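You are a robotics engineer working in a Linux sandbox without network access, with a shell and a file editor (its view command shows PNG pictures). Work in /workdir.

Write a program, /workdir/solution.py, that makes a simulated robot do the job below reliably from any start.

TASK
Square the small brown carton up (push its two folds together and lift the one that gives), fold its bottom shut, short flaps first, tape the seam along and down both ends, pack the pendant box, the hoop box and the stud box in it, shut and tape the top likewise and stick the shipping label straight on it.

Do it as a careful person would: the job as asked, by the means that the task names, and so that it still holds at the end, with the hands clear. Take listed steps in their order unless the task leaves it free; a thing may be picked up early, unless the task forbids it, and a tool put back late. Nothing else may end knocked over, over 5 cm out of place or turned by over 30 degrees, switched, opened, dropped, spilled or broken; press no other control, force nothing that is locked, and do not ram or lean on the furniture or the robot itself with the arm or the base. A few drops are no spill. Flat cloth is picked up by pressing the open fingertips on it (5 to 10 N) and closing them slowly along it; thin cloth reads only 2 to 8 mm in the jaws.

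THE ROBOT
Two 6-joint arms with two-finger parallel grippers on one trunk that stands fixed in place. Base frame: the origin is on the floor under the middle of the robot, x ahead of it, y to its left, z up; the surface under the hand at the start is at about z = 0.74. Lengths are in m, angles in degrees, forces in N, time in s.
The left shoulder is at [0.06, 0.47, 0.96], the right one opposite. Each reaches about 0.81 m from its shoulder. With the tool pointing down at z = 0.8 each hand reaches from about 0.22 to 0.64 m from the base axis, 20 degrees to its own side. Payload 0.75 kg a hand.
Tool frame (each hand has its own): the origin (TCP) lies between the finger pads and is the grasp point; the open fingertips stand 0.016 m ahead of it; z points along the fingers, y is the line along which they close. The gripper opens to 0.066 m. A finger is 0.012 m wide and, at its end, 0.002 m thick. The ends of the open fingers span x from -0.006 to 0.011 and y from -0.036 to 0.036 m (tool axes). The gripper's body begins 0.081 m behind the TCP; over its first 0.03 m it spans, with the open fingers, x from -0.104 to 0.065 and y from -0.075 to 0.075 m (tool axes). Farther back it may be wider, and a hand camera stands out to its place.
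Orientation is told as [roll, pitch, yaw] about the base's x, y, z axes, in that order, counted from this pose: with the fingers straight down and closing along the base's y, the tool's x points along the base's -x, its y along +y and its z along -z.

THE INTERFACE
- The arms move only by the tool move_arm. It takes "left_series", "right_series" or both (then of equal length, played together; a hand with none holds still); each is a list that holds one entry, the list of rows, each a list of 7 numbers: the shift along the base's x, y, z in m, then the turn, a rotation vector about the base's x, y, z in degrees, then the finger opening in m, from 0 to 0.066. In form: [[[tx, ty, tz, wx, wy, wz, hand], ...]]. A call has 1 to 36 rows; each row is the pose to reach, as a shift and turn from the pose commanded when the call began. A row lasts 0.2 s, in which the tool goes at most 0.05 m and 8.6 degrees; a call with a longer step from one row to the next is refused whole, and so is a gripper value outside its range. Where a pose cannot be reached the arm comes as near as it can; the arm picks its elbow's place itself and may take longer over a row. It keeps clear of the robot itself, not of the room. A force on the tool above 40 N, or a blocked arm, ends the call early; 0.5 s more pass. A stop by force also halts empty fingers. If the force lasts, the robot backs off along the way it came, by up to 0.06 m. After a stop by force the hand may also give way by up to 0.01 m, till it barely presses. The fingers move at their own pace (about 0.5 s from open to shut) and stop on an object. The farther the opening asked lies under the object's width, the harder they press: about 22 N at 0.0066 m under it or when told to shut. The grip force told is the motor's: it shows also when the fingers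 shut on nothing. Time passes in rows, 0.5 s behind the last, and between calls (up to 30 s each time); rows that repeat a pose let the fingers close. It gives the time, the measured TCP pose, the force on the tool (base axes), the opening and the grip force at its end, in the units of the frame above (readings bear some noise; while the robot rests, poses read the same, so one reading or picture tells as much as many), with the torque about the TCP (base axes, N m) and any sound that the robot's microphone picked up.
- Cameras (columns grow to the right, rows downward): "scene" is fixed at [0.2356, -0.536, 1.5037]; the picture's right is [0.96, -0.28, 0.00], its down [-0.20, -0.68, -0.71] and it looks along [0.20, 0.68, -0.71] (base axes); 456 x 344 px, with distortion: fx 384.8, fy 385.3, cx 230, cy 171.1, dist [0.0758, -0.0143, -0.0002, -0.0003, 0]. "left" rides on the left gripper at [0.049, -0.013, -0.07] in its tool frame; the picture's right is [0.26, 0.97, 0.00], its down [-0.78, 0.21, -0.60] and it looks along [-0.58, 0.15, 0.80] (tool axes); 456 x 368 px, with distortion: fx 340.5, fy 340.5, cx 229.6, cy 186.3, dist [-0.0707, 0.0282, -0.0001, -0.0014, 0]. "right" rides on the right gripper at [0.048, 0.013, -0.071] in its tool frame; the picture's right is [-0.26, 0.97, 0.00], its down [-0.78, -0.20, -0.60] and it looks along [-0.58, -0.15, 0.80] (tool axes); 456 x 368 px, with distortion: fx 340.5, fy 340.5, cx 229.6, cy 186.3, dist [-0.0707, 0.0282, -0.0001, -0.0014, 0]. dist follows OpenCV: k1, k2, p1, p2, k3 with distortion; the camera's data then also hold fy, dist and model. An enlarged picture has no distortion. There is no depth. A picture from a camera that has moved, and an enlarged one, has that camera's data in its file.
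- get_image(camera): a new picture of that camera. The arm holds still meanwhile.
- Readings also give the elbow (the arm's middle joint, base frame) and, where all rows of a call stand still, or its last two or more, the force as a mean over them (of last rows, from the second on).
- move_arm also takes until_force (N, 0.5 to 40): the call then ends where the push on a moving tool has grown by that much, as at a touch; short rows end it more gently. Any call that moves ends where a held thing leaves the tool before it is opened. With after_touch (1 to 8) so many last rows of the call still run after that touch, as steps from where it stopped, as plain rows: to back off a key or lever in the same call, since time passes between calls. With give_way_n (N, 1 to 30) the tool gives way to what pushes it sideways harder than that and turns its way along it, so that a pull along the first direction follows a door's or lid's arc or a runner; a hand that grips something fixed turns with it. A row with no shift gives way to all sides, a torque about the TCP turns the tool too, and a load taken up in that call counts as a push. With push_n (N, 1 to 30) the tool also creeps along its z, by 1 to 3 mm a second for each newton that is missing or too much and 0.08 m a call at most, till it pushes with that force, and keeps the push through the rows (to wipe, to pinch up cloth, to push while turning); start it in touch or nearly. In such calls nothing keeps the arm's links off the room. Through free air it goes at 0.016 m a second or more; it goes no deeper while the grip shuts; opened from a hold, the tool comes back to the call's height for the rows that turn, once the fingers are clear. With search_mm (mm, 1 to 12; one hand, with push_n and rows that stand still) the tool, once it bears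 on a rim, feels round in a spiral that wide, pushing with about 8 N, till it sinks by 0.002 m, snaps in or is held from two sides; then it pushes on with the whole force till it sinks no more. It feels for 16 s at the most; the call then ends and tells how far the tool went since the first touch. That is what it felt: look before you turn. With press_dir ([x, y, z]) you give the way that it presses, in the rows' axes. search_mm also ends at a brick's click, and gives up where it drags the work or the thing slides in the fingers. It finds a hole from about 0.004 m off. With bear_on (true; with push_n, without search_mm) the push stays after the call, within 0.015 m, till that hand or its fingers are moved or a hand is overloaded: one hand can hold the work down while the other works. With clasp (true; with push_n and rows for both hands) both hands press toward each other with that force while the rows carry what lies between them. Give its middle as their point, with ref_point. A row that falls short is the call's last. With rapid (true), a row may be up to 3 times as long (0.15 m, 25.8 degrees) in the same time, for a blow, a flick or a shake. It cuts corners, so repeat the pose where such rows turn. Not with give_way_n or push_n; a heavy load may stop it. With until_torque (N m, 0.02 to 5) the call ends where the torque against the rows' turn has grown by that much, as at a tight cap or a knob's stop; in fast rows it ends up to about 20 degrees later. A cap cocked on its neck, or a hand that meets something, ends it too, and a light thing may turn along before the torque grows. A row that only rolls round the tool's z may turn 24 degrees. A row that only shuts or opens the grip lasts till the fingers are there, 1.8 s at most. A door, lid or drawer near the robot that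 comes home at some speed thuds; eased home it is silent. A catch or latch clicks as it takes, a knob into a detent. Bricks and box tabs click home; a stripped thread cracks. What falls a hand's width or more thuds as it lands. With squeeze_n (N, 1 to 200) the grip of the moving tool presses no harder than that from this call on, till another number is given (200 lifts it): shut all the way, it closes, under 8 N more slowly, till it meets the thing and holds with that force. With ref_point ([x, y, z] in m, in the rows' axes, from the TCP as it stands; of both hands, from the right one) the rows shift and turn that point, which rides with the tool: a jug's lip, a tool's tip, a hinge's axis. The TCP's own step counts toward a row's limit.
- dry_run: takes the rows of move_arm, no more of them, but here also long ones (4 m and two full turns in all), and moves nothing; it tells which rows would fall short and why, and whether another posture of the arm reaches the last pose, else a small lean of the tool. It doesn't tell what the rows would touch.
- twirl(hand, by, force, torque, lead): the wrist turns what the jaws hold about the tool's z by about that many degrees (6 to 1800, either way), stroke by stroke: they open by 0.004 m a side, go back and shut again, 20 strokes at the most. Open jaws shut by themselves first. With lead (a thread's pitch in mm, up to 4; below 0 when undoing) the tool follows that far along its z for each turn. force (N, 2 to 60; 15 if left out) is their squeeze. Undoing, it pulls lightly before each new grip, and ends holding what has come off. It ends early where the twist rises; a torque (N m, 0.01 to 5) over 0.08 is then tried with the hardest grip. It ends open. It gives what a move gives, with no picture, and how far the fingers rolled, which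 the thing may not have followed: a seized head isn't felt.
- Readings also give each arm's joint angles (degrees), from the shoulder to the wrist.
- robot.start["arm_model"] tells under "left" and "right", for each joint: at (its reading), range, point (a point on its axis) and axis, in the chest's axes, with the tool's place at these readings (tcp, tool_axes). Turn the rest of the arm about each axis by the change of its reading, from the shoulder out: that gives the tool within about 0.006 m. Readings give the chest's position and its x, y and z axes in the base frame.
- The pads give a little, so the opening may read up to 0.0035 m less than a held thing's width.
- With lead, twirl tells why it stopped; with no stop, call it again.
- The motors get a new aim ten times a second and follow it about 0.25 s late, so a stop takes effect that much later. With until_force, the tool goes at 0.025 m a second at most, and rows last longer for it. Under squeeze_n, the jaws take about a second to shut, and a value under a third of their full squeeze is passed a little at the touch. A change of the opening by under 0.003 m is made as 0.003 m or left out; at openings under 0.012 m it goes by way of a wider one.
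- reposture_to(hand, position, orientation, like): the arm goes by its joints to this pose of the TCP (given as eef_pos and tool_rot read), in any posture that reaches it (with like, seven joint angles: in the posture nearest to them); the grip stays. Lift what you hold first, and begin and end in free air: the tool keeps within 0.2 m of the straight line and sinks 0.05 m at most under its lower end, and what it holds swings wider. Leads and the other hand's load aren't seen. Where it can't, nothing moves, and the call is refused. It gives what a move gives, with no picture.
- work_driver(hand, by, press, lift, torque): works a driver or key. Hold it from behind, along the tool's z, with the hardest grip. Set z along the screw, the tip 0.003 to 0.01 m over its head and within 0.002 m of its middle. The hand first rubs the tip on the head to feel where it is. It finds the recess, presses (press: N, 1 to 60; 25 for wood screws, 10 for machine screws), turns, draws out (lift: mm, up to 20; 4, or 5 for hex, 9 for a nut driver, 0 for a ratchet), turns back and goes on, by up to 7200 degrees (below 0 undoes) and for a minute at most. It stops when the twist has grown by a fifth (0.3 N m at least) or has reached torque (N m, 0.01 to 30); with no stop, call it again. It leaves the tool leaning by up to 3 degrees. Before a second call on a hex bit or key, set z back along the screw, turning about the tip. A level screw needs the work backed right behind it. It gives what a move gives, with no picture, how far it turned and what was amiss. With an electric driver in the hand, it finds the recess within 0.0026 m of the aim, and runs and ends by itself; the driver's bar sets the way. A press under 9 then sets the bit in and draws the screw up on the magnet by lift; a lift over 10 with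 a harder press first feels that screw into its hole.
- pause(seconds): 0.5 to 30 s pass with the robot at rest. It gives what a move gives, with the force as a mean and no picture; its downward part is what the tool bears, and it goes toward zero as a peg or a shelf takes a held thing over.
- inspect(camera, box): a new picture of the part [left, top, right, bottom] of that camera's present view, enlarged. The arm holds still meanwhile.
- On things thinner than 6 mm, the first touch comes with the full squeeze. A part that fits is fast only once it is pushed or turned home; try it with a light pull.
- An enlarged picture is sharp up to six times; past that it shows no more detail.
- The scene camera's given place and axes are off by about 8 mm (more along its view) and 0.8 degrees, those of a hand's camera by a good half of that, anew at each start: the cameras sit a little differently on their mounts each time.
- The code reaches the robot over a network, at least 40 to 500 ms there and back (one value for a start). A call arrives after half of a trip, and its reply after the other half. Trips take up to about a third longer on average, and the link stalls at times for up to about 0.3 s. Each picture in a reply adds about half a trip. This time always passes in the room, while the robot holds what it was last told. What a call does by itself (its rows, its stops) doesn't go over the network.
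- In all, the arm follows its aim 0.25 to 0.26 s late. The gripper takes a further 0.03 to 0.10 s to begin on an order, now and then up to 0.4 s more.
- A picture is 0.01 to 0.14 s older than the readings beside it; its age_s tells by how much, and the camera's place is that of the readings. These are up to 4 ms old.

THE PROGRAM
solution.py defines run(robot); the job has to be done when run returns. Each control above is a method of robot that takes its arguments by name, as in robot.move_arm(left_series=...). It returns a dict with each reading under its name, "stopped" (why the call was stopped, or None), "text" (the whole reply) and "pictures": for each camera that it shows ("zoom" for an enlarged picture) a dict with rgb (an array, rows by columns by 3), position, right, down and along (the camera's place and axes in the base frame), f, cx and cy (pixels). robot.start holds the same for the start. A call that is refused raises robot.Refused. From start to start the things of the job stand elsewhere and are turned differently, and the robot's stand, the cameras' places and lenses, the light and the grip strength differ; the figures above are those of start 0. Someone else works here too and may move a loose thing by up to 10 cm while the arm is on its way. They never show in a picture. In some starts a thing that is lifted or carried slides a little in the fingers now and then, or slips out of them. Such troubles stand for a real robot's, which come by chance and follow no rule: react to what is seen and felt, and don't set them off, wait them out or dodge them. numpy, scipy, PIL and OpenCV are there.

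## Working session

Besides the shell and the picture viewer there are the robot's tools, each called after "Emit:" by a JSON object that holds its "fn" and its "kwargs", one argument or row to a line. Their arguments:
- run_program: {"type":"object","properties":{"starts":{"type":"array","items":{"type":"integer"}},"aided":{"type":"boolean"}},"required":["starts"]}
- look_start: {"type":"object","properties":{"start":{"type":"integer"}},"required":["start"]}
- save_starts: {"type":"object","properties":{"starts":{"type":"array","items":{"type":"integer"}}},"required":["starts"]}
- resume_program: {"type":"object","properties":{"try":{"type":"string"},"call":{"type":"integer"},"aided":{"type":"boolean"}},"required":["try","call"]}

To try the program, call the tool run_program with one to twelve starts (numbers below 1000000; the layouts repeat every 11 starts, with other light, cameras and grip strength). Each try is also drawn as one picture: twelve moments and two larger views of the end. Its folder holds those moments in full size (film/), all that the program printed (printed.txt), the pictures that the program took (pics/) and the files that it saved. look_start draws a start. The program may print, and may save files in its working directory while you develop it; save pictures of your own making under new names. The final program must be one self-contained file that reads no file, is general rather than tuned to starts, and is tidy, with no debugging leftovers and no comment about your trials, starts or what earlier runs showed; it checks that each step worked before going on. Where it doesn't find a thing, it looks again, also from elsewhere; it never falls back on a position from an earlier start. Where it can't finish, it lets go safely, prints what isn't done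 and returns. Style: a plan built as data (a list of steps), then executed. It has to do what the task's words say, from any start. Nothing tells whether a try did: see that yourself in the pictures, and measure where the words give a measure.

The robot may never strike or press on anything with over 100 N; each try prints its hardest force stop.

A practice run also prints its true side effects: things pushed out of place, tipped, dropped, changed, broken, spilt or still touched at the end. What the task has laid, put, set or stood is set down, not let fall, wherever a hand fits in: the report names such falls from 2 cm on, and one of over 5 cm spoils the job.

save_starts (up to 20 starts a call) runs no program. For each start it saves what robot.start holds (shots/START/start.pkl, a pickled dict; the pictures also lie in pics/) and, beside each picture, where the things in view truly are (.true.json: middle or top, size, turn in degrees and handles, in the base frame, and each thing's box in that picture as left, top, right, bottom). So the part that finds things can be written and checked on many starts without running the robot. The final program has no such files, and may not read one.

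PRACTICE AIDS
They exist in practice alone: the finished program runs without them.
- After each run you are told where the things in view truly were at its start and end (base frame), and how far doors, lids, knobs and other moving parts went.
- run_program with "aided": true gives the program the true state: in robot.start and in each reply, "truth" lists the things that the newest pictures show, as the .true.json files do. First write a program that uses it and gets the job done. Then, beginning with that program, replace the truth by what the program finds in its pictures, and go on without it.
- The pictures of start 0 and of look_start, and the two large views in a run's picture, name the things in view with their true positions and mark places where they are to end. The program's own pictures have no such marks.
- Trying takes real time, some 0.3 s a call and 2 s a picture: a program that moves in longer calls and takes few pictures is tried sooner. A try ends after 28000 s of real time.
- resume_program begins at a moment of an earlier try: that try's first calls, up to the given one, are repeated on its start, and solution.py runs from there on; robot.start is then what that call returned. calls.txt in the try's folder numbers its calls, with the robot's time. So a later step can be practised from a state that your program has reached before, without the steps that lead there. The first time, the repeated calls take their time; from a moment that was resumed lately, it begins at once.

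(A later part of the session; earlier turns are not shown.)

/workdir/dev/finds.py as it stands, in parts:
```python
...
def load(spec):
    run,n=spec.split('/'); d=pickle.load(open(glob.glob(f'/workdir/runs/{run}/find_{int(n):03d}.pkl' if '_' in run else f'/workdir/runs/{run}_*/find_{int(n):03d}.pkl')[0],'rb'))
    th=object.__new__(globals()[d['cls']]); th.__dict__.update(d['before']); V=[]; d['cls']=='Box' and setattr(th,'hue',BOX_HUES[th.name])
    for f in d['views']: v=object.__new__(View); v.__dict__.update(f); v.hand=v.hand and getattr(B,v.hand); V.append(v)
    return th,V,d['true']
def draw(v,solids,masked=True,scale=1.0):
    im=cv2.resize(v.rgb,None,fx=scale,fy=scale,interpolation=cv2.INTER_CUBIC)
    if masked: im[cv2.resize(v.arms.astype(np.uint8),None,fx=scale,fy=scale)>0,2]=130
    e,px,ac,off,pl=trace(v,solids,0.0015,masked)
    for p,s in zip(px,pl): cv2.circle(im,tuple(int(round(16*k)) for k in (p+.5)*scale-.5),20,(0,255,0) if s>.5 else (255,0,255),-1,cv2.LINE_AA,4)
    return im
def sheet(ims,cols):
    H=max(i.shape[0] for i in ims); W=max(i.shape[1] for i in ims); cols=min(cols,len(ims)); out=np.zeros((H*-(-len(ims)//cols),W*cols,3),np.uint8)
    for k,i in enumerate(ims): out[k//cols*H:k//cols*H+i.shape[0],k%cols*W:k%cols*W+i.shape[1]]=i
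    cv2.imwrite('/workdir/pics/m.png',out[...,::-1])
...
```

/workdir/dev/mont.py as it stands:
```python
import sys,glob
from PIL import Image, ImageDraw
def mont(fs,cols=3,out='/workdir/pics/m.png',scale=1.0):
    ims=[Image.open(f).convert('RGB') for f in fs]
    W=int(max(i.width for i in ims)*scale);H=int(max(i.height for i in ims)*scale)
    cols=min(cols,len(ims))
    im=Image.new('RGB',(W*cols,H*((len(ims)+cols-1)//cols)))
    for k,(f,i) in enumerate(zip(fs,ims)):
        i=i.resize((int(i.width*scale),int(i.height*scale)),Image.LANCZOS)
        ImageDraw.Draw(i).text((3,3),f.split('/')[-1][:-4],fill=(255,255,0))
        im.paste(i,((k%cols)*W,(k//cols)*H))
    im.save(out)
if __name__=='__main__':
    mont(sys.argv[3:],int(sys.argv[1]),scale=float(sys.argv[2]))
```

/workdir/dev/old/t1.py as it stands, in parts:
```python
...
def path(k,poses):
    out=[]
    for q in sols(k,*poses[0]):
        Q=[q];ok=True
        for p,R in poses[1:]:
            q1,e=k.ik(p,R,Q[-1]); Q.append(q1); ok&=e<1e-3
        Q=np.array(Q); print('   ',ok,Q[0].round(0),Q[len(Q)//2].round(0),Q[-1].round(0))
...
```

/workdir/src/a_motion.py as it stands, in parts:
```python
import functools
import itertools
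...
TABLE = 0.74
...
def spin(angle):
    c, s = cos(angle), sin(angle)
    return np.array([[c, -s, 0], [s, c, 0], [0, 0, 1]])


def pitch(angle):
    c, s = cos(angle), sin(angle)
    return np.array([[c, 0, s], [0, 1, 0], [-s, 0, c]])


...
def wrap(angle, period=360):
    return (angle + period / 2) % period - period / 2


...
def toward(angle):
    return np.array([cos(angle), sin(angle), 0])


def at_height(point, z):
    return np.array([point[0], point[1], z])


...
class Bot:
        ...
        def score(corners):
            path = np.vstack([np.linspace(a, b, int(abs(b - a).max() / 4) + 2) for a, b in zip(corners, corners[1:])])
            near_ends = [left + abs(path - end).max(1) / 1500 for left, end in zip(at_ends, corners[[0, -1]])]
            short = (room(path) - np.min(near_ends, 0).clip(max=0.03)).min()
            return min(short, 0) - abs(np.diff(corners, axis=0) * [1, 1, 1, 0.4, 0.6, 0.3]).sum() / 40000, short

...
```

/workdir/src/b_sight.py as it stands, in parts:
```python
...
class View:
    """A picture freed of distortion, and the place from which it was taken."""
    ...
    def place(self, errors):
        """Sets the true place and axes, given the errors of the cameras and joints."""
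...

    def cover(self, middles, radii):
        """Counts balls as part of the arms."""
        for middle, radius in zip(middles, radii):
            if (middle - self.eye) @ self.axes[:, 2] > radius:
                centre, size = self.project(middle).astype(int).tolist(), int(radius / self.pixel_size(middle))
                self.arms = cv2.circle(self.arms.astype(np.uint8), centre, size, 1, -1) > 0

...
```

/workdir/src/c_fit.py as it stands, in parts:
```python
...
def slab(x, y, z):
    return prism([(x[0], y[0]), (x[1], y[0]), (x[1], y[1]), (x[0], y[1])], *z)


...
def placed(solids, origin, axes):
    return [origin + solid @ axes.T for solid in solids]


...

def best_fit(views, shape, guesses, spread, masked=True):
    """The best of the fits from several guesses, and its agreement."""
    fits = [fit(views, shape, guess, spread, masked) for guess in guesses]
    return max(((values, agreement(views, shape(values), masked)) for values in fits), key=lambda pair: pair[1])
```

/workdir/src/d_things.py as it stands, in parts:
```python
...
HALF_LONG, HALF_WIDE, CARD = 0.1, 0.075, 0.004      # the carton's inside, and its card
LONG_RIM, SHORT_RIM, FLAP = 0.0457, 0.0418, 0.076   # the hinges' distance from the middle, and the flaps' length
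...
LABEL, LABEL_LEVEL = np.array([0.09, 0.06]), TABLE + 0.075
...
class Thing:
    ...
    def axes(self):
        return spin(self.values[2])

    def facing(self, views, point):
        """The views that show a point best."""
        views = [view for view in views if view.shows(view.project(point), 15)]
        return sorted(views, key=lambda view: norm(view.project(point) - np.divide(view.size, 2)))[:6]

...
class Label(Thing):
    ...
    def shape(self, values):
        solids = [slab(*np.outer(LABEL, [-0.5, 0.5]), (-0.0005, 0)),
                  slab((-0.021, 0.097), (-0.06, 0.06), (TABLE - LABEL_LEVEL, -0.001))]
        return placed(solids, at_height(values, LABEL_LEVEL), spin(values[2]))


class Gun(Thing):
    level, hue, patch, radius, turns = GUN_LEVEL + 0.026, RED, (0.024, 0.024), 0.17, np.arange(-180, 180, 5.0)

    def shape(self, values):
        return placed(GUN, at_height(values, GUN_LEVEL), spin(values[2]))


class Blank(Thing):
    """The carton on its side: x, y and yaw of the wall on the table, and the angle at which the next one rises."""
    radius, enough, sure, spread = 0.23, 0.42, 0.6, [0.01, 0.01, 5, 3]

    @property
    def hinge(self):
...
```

```bash
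cd /workdir; head -24 runs/098_start16/printed.txt | cut -c1-170; P=runs/098_start16/pics; python3 dev/mont.py 4 0.75 $(ls $P/*zoom.png | sed -n '10,40p' | awk 'NR%2==1' | head -16)
```

```text
resumed 097_start16/mark_35_11 0.00
   848 62 r [ 0.244 -0.471  1.003] lag [-2 -1 -2] F [-2  1  0] w 0.0240 label [127 152 -20] yaw -78.4 0 [0.814, 0.816] a 0
  f58 label sr q0.62 [ 0.518 -0.055] [-2] err [9, 0, -1] 1s
   856 63 r [ 0.411 -0.057  0.856] lag [ 0 -3 -7] F [-2 -5 -1] w 0.0240 label [127 152 -20] yaw -78.4 0 [0.814, 0.816] a 0
   859 64 r [ 0.436 -0.052  0.829] lag [0 3 7] F [-5 -6  4] w 0.0240 label [127 152 -20] yaw -78.4 0 [0.814, 0.816] a 0
   864 66 r [ 0.454 -0.054  0.822] lag [1 1 0] F [-4 -8  3] w 0.0240 label [127 152 -20] yaw -78.4 0 [0.814, 0.816] a 0
   867 66 r [ 0.471 -0.057  0.822] lag [ 0  0 -1] F [-5 -7  4] w 0.0240 label [127 152 -20] yaw -78.4 0 [0.814, 0.816] a 0
   870 67 r [ 0.473 -0.056  0.826] lag [2 1 3] F [-5 -5  4] w 0.0003 label [124 153 -11] yaw -76.4 4 [0.815, 0.833] a 0
   873 68 r [ 0.441 -0.058  0.89 ] lag [ 0 -3 -3] F [ 5  8 -5] w 0.0003 label [136 117  34] yaw -76.4 35 [0.842, 0.896] a 0
== 36 ('take_label',) done: call 875 t 1168
  f59 carton s q0.58 [0.391 0.104] [-103, 91, 90, 90, 89, 84] err [2, 2, 0, 1, 0, 0, -1, -6] 0s
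   881 83 r [0.349 0.08  0.927] lag [ 0  0 -1] F [-6 -8  1] w 0.0003 label [ -1 -38  69] yaw 3.2 35 [0.877, 0.931] a 0
   883 85 r [0.348 0.079 0.898] lag [-1 -1  0] F [1 1 4] w 0.0003 label [  0 -38  40] yaw 3.2 36 [0.848, 0.902] a 0
   885 86 r [0.348 0.078 0.895] lag [-1 -1 -3] F [-3 -2  2] w 0.0003 label [  0 -39  37] yaw 3.2 36 [0.844, 0.899] a 0
   887 86 r [0.351 0.082 0.891] lag [0 1 1] F [-4 -7  3] w 0.0003 label [ -5 -37  34] yaw 3.2 35 [0.842, 0.896] a 0
   889 86 r [0.347 0.075 0.877] lag [-1  1  0] F [1 2 4] w 0.0003 label [  2 -39  23] yaw 3.2 29 [0.835, 0.881] a 0
   891 86 r [0.347 0.069 0.866] lag [0 1 0] F [1 3 4] w 0.0003 label [  5 -39  18] yaw 3.2 22 [0.835, 0.871] a 0
   893 86 r [0.345 0.067 0.856] lag [-1  1  0] F [1 3 4] w 0.0003 label [  7 -39  12] yaw 3.2 13 [0.835, 0.859] a 0
   895 86 r [0.346 0.066 0.845] lag [-1  1  0] F [1 2 3] w 0.0003 label [  7 -39   7] yaw 3.2 3 [0.835, 0.849] a 0
   900 88 l [0.362 0.15  0.868] lag [-1  0 -1] F [1 0 3] w 0.0297 label [  7 -39   7] yaw 3.2 3 [0.835, 0.849] a 0
   902 89 l [0.362 0.151 0.863] lag [-1  0 -1] F [1 0 4] w 0.0297 label [  7 -39   7] yaw 2.2 3 [0.835, 0.849] a 0
   904 89 l [0.36  0.152 0.85 ] lag [ 1 -4 14] F [-1  4 21] w 0.0291 label [  7 -39   7] yaw 2.2 1 [0.835, 0.849] a 0
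   906 90 l [0.36  0.151 0.866] lag [ 0 -1  1] F [-1  0 -6] w 0.0297 label [  7 -39   7] yaw 3.2 2 [0.835, 0.849] a 0
   908 91 l [0.356 0.119 0.863] lag [ 1  1 -1] F [-5  5  2] w 0.0297 label [  7 -39   7] yaw 3.2 2 [0.835, 0.848] a 0
```

View /workdir/pics/m.png

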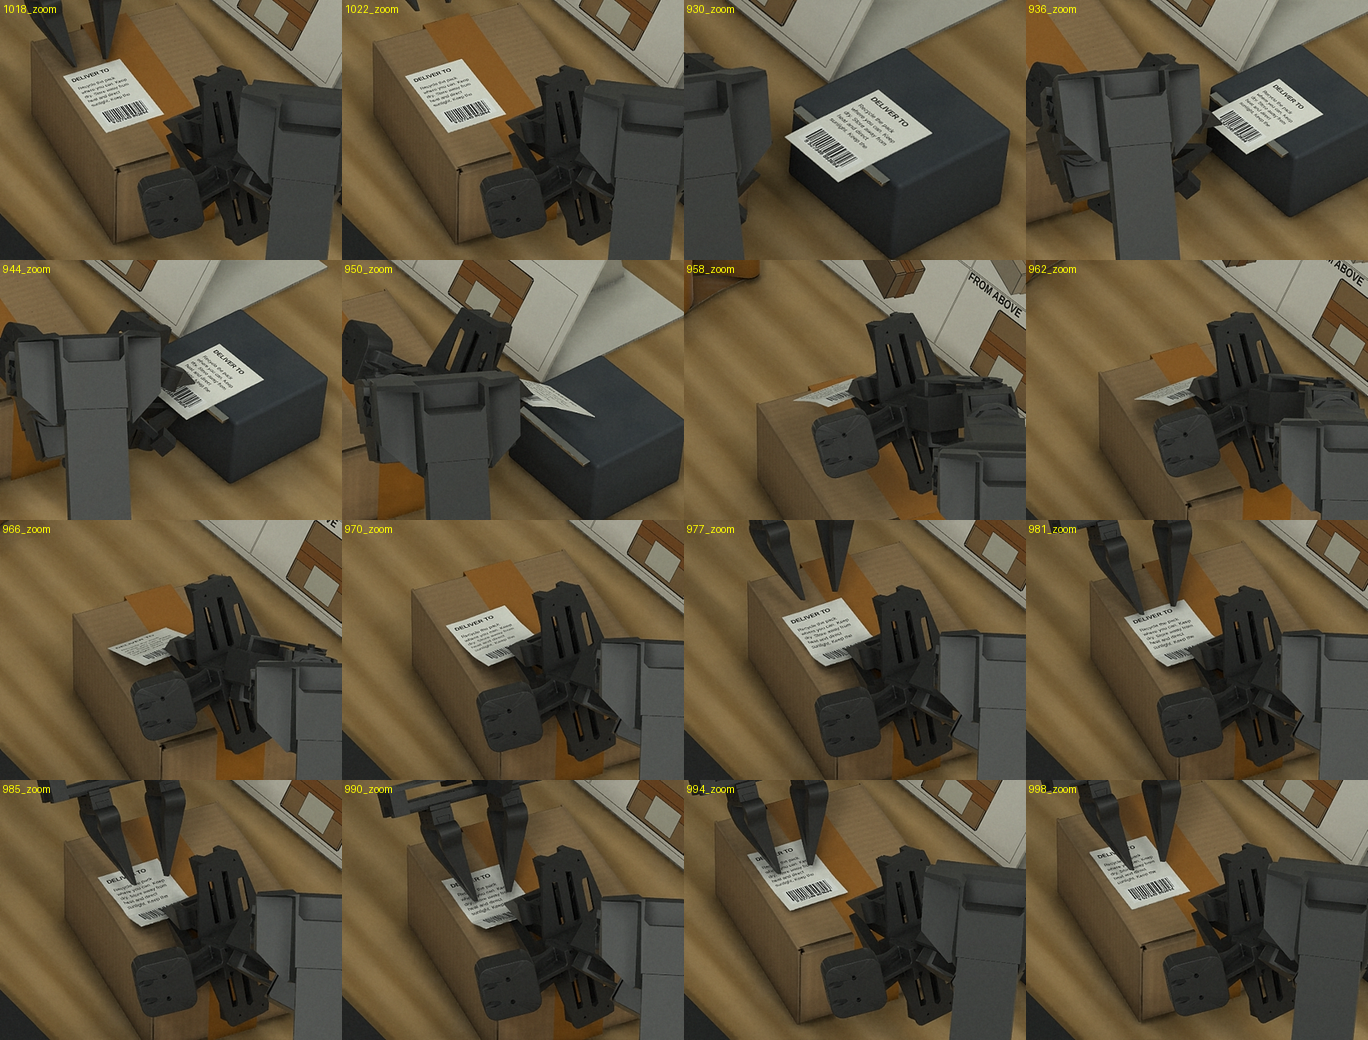

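View /workdir/runs/098_start16/film.png

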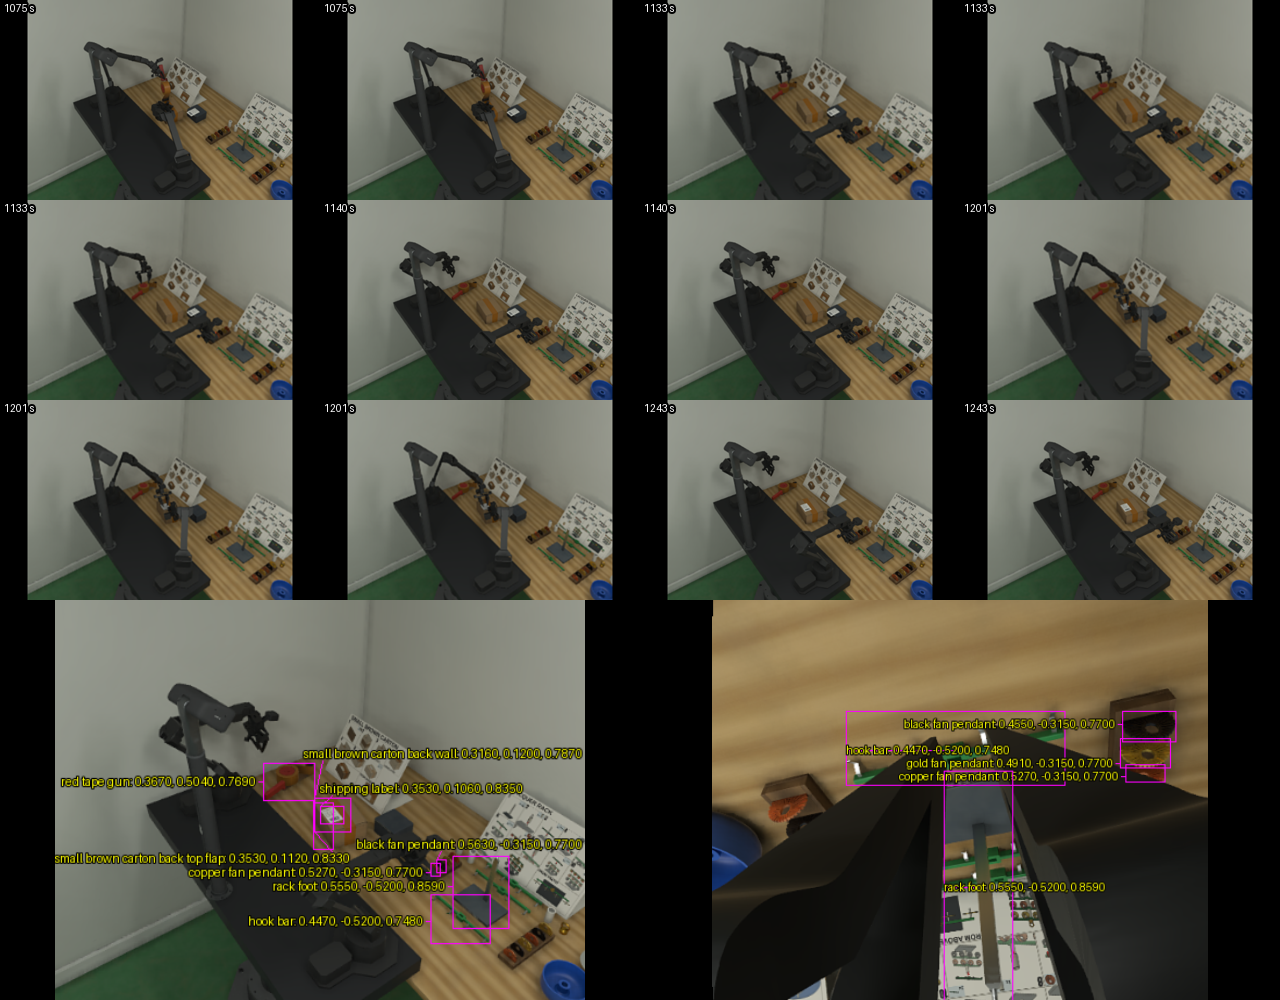

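```bash
cd /workdir; python3 dev/finds.py 098/58; grep -h "gauge" runs/0[6-9]*/printed.txt | cut -c1-200 | tail -5
```

```text
098/58 label True q0.62 [ 0.518 -0.055 -1.942] err [ 9. -0. -1.] true scores [0.5, 0.57] 0.6s
gauge -0.9 [-0.003  0.004  0.   ] | pend q0.75 1mm 0d | hoop q0.68 1mm 0d | stud q0.86 1mm 0d | labe q0.63 1mm -0d | tape q0.72 2mm 0d | cart q0.52 2mm 0d
gauge 0.1 [-0.001  0.001  0.   ] | pend q0.77 1mm 0d | hoop q0.76 4mm -1d | stud q0.87 1mm 0d | labe q0.65 1mm 1d | tape q0.50 3mm -0d | cart q0.56 2mm 1d
gauge 0.4 [0.    0.001 0.   ] | pend q0.85 1mm -0d | hoop q0.77 1mm 0d | stud q0.88 1mm -0d | labe q0.66 1mm -0d | tape q0.77 0mm 0d | cart q0.66 2mm 0d
gauge -0.7 [-0.003  0.002  0.   ] | pend q0.88 1mm 1d | hoop q0.76 1mm 0d | stud q0.86 1mm 0d | labe q0.56 1mm -0d | tape q0.71 2mm 0d | cart q0.51 3mm 1d
gauge 0.1 [-0.002  0.002  0.   ] | pend q0.80 0mm 0d | hoop q0.80 3mm -0d | stud q0.86 1mm -0d | labe q0.61 1mm 1d | tape q0.87 2mm -0d | cart q0.54 1mm 1d
```

View /workdir/pics/m.png

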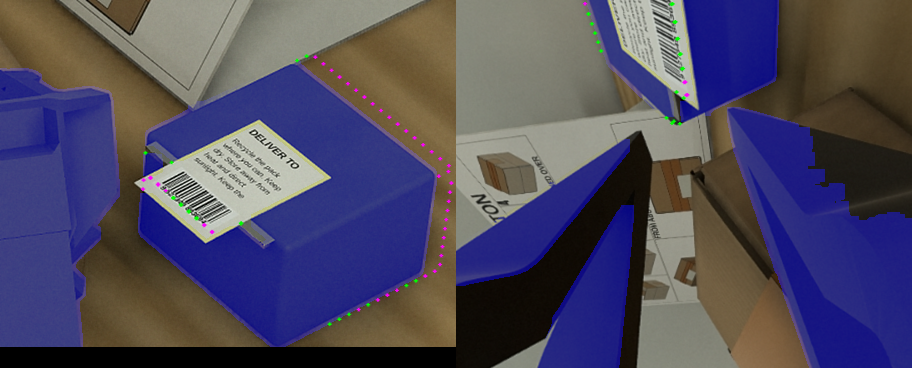

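```bash
cd /workdir; python3 - <<'E'
s=open('src/b_sight.py').read()
s=s.replace('''    def cover(self, middles, radii):''','''    def unprinted(self):
        """The same view with fine dark print wiped off."""
        view = copy.copy(self)
        view.rgb = cv2.morphologyEx(self.rgb, cv2.MORPH_CLOSE, cv2.getStructuringElement(cv2.MORPH_ELLIPSE, (9, 9)))
        for name in ('tones', 'slopes', 'hues'):
            view.__dict__.pop(name, None)
        return view

    def cover(self, middles, radii):''')
open('src/b_sight.py','w').write(s)
s=open('src/a_motion.py').read()
s=s.replace("import functools","import copy\nimport functools")
open('src/a_motion.py','w').write(s)
s=open('src/c_fit.py').read()
s=s[:s.index("\n\ndef best_fit")]
open('src/c_fit.py','w').write(s)
s=open('src/d_things.py').read()
s=s.replace('''        return placed(solids, at_height(values, LABEL_LEVEL), spin(values[2]))

''','''        return placed(solids, at_height(values, LABEL_LEVEL), spin(values[2]))

    def update(self, views, near=True, far=True):
        return super().update([view.unprinted() for view in views], near, far)


class LaidLabel(Label):
    """The label on the carton. Its last value is the angle at which its free end rises."""
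    level, masked, spread = TABLE + 2 * LONG_RIM + CARD, True, [0.01, 0.01, 5, 4]

    def shape(self, values):
        far_end = at_height(values, self.level) + LABEL[0] / 2 * toward(values[2])
        return placed([slab((-LABEL[0], 0), LABEL[1] * np.array([-0.5, 0.5]), (-0.0005, 0))], far_end, spin(values[2]) @ pitch(values[3]))

''')
open('src/d_things.py','w').write(s)
E
python3 dev/finds.py 098/58
cat > /tmp/t.py <<'E'
__name__='x'; exec(open('/workdir/dev/finds.py').read())
import json
from PIL import Image
th,V,tv=load('098/59'); K=th; K.update(V); print(K.values)
errors=pickle.load(open(glob.glob('/workdir/runs/098*/mark_37*')[0],'rb'))['errors']
ims=[]
for n,rise in ((966,20),(968,12),(970,6),(972,6),(977,6),(1018,0),(1022,0)):
    f=f'/workdir/runs/098_start16/pics/{n}_zoom'
    if not os.path.exists(f+'.png'): continue
    d=json.load(open(f+'.json')); d['rgb']=np.array(Image.open(f+'.png').convert('RGB')); v=View(d).place(errors)
    L=LaidLabel('label'); c=K.centre+K.axes@[0,-.038,0]; L.values=np.r_[c[:2],K.values[2]+180,rise]
    ok=L.update([v],far=False); print(n,ok,'%.2f'%L.quality,(L.centre-K.centre)@K.axes,wrap(L.values[2]-K.values[2],180),L.values[3]); ims.append(draw(v.unprinted(),L.shape(L.values),False))
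sheet(ims,3)
E
python3 /tmp/t.py; cat runs/098_start16/pics/970_zoom.json
```

```text
098/58 label True q0.64 [ 0.517 -0.055 -2.045] err [ 8. -0. -1.] true scores [0.5, 0.57] 0.6s
[   0.391    0.104 -102.902   91.324   90.066   89.779   89.361   84.324]
966 True 0.65 [ 0.005 -0.032  0.006] 8.436654398992516 21.160118015705088
968 True 0.76 [ 0.007 -0.033  0.006] 7.865937312644348 12.978152892198946
970 True 0.78 [ 0.008 -0.038  0.006] 4.471192806302042 8.016711932046002
972 True 0.88 [ 0.007 -0.04   0.006] 1.4838027903950888 6.543128729525958
977 True 0.91 [ 0.008 -0.04   0.006] 1.3747224687842845 6.508248467404927
1018 True 0.94 [ 0.009 -0.038  0.006] 3.287655547969962 -0.17637783638484295
1022 True 0.94 [ 0.009 -0.038  0.006] 3.2681029988400496 -0.105717281202482
{"position": [-0.6366, -1.2281, 2.2321], "right": [0.8222, -0.5692, 0.0], "down": [-0.3562, -0.5146, -0.78], "along": [0.4439, 0.6413, -0.6258], "f": 3217.9, "cx": 150.1, "cy": 71.5, "age_s": 0.124}
```

```bash
cd /workdir; cat > /tmp/t2.py <<'E'
__name__='x'; exec(open('/workdir/dev/finds.py').read())
th,V,tv=load('098/58'); print(th.values,tv); th.update(V); U=[v.unprinted() for v in V]
print([th.score(U,x) for x in (th.values,tv)], [[th.score([u],x) for x in (th.values,tv)] for u in U])
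for u in U:
    x=fit([u],th.shape,tv,th.spread,False); print(x-tv,th.score([u],x))
sheet([draw(v,th.shape(x),False,1.5) for x in (th.values,tv) for v in U],2)
E
python3 /tmp/t2.py
```

```text
[ 0.508 -0.054 -1.117] [ 0.509 -0.054 -0.716]
[np.float64(0.6425693663433637), np.float64(0.570669451365836)] [[np.float64(0.6403085797610691), np.float64(0.5495371407374183)], [np.float64(0.41095876806791154), np.float64(0.46307781798323494)]]
[-0.001 -0.     0.625] 0.6124457375590154
[-0.001  0.001 -1.824] 0.5179033253833363
```

View /workdir/pics/m.png

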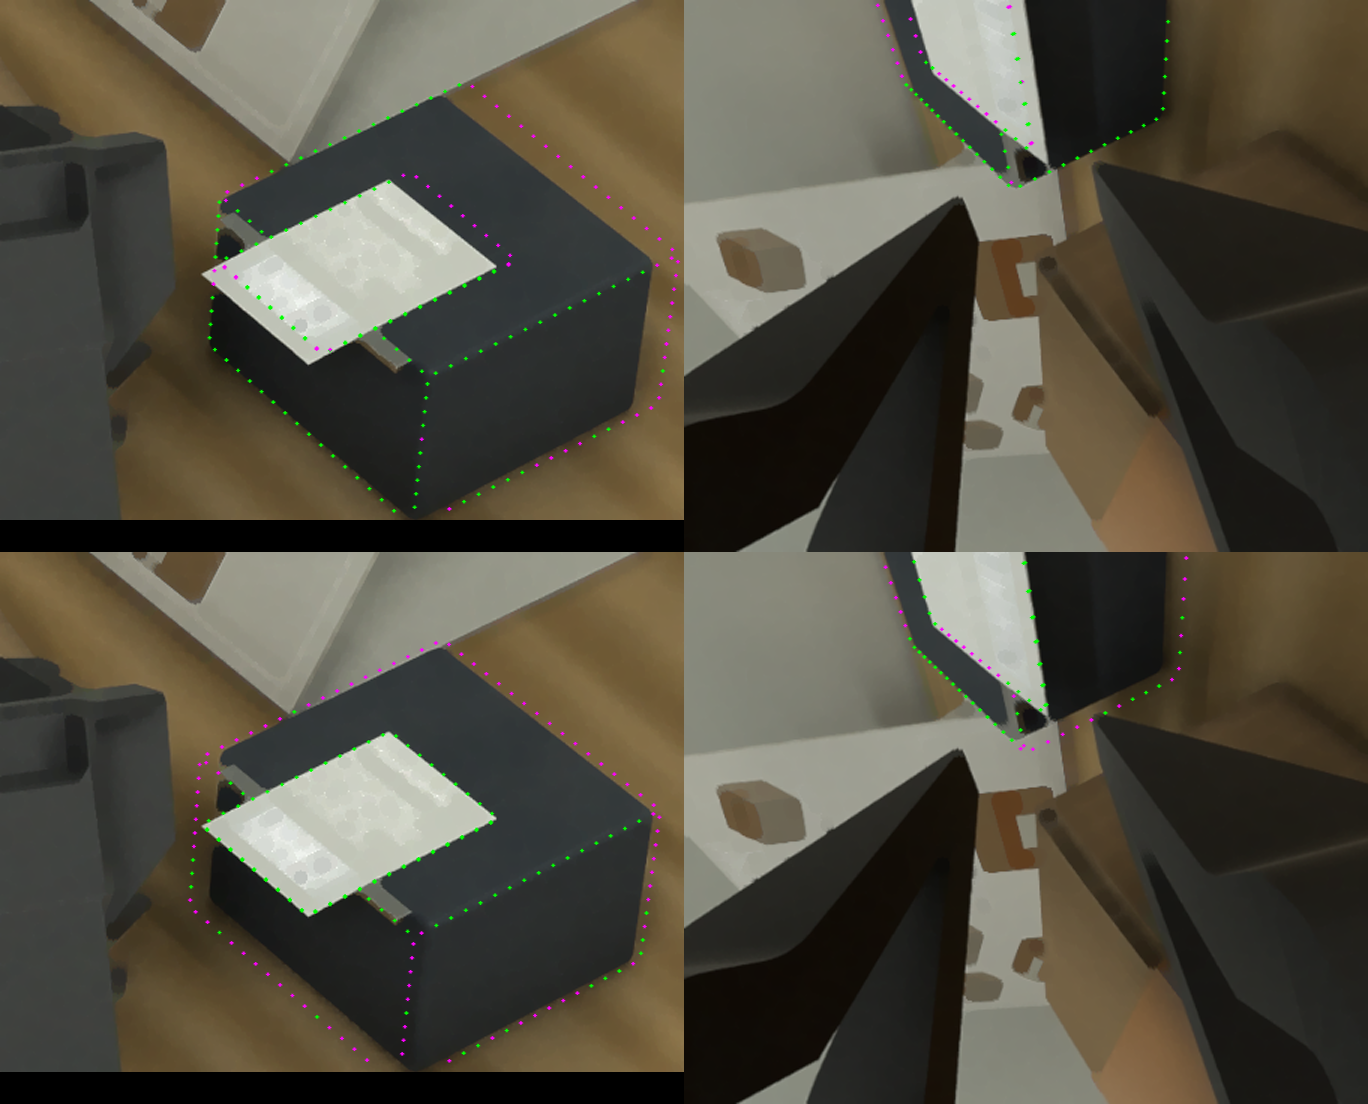

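```bash
cd /workdir; python3 - <<'E'
s=open('src/d_things.py').read()
a=s.index("    def shape(self, values):\n        solids = [slab(*np.outer(LABEL"); b=s.index("class Gun(Thing)")
s=s[:a]+'''    def shape(self, values):
        solids = [slab(*np.outer(LABEL, [-0.5, 0.5]), (-0.0005, 0)),
                  slab((-0.013, 0.095), (-0.0585, 0.0585), (TABLE - LABEL_LEVEL, -0.001))]
        return placed(solids, at_height(values, LABEL_LEVEL), spin(values[2]))

    def update(self, views, near=True, far=True):
        views = [view.unprinted() for view in views]
        found = super().update(views, near, far)
        if found:
            self.values = fit(self.facing(views, self.centre), lambda values: self.shape(values)[:1], self.values, self.spread, self.masked)
        return found


class LaidLabel(Label):
    """As much of the label as lies flat on the carton, from its far end on."""
    level, masked, enough = TABLE + 2 * LONG_RIM + CARD, True, 0.5

    def __init__(self, values, length):
        self.name, self.values, self.length = 'label', values, length

    def shape(self, values):
        solid = slab(LABEL[0] / 2 - np.array([self.length, 0]), LABEL[1] * np.array([-0.5, 0.5]), (-0.0005, 0))
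        return placed([solid], at_height(values, self.level), spin(values[2]))


'''+s[b:]
open('src/d_things.py','w').write(s)
E
python3 dev/finds.py 098/58
cat > /tmp/t.py <<'E'
__name__='x'; exec(open('/workdir/dev/finds.py').read())
import json
from PIL import Image
th,V,tv=load('098/59'); K=th; K.update(V); print(K.values,tv)
errors=pickle.load(open(glob.glob('/workdir/runs/098*/mark_37*')[0],'rb'))['errors']
ims=[]
for n,ln in ((970,.05),(972,.04),(972,.05),(972,.06),(977,.05),(1018,.09),(1022,.09)):
    f=f'/workdir/runs/098_start16/pics/{n}_zoom'
    if not os.path.exists(f+'.png'): continue
    d=json.load(open(f+'.json')); d['rgb']=np.array(Image.open(f+'.png').convert('RGB')); v=View(d).place(errors)
    c=K.centre+K.axes@[0,-.038,0]; L=LaidLabel(np.r_[c[:2],K.values[2]+180],ln)
    ok=L.update([v],far=False); print(n,ok,'%.2f'%L.quality,(L.centre-K.centre)@K.axes,wrap(L.values[2]-K.values[2],180)); ims.append(draw(v.unprinted(),L.shape(L.values),False))
sheet(ims[:6],3)
E
python3 /tmp/t.py
```

```text
098/58 label True q0.88 [ 0.508 -0.054 -0.384] err [-1. -0.  0.] true scores [0.86, 0.74] 0.7s
[   0.391    0.104 -102.902   91.324   90.066   89.779   89.361   84.324] [   0.389    0.102 -103.019   90.2     90.      90.      90.1     90.3  ]
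970 True 0.71 [ 0.008 -0.035  0.006] 5.969453275817898
972 True 0.64 [ 0.007 -0.037  0.006] 5.026953860038759
972 True 0.65 [ 0.008 -0.037  0.006] 3.3931441022216973
972 True 0.82 [ 0.008 -0.037  0.006] 3.843910123272167
977 True 0.67 [ 0.008 -0.037  0.006] 4.420328337772901
1018 True 0.94 [ 0.009 -0.038  0.006] 3.2557190627305204
1022 True 0.94 [ 0.009 -0.038  0.006] 3.2676512008412146
```

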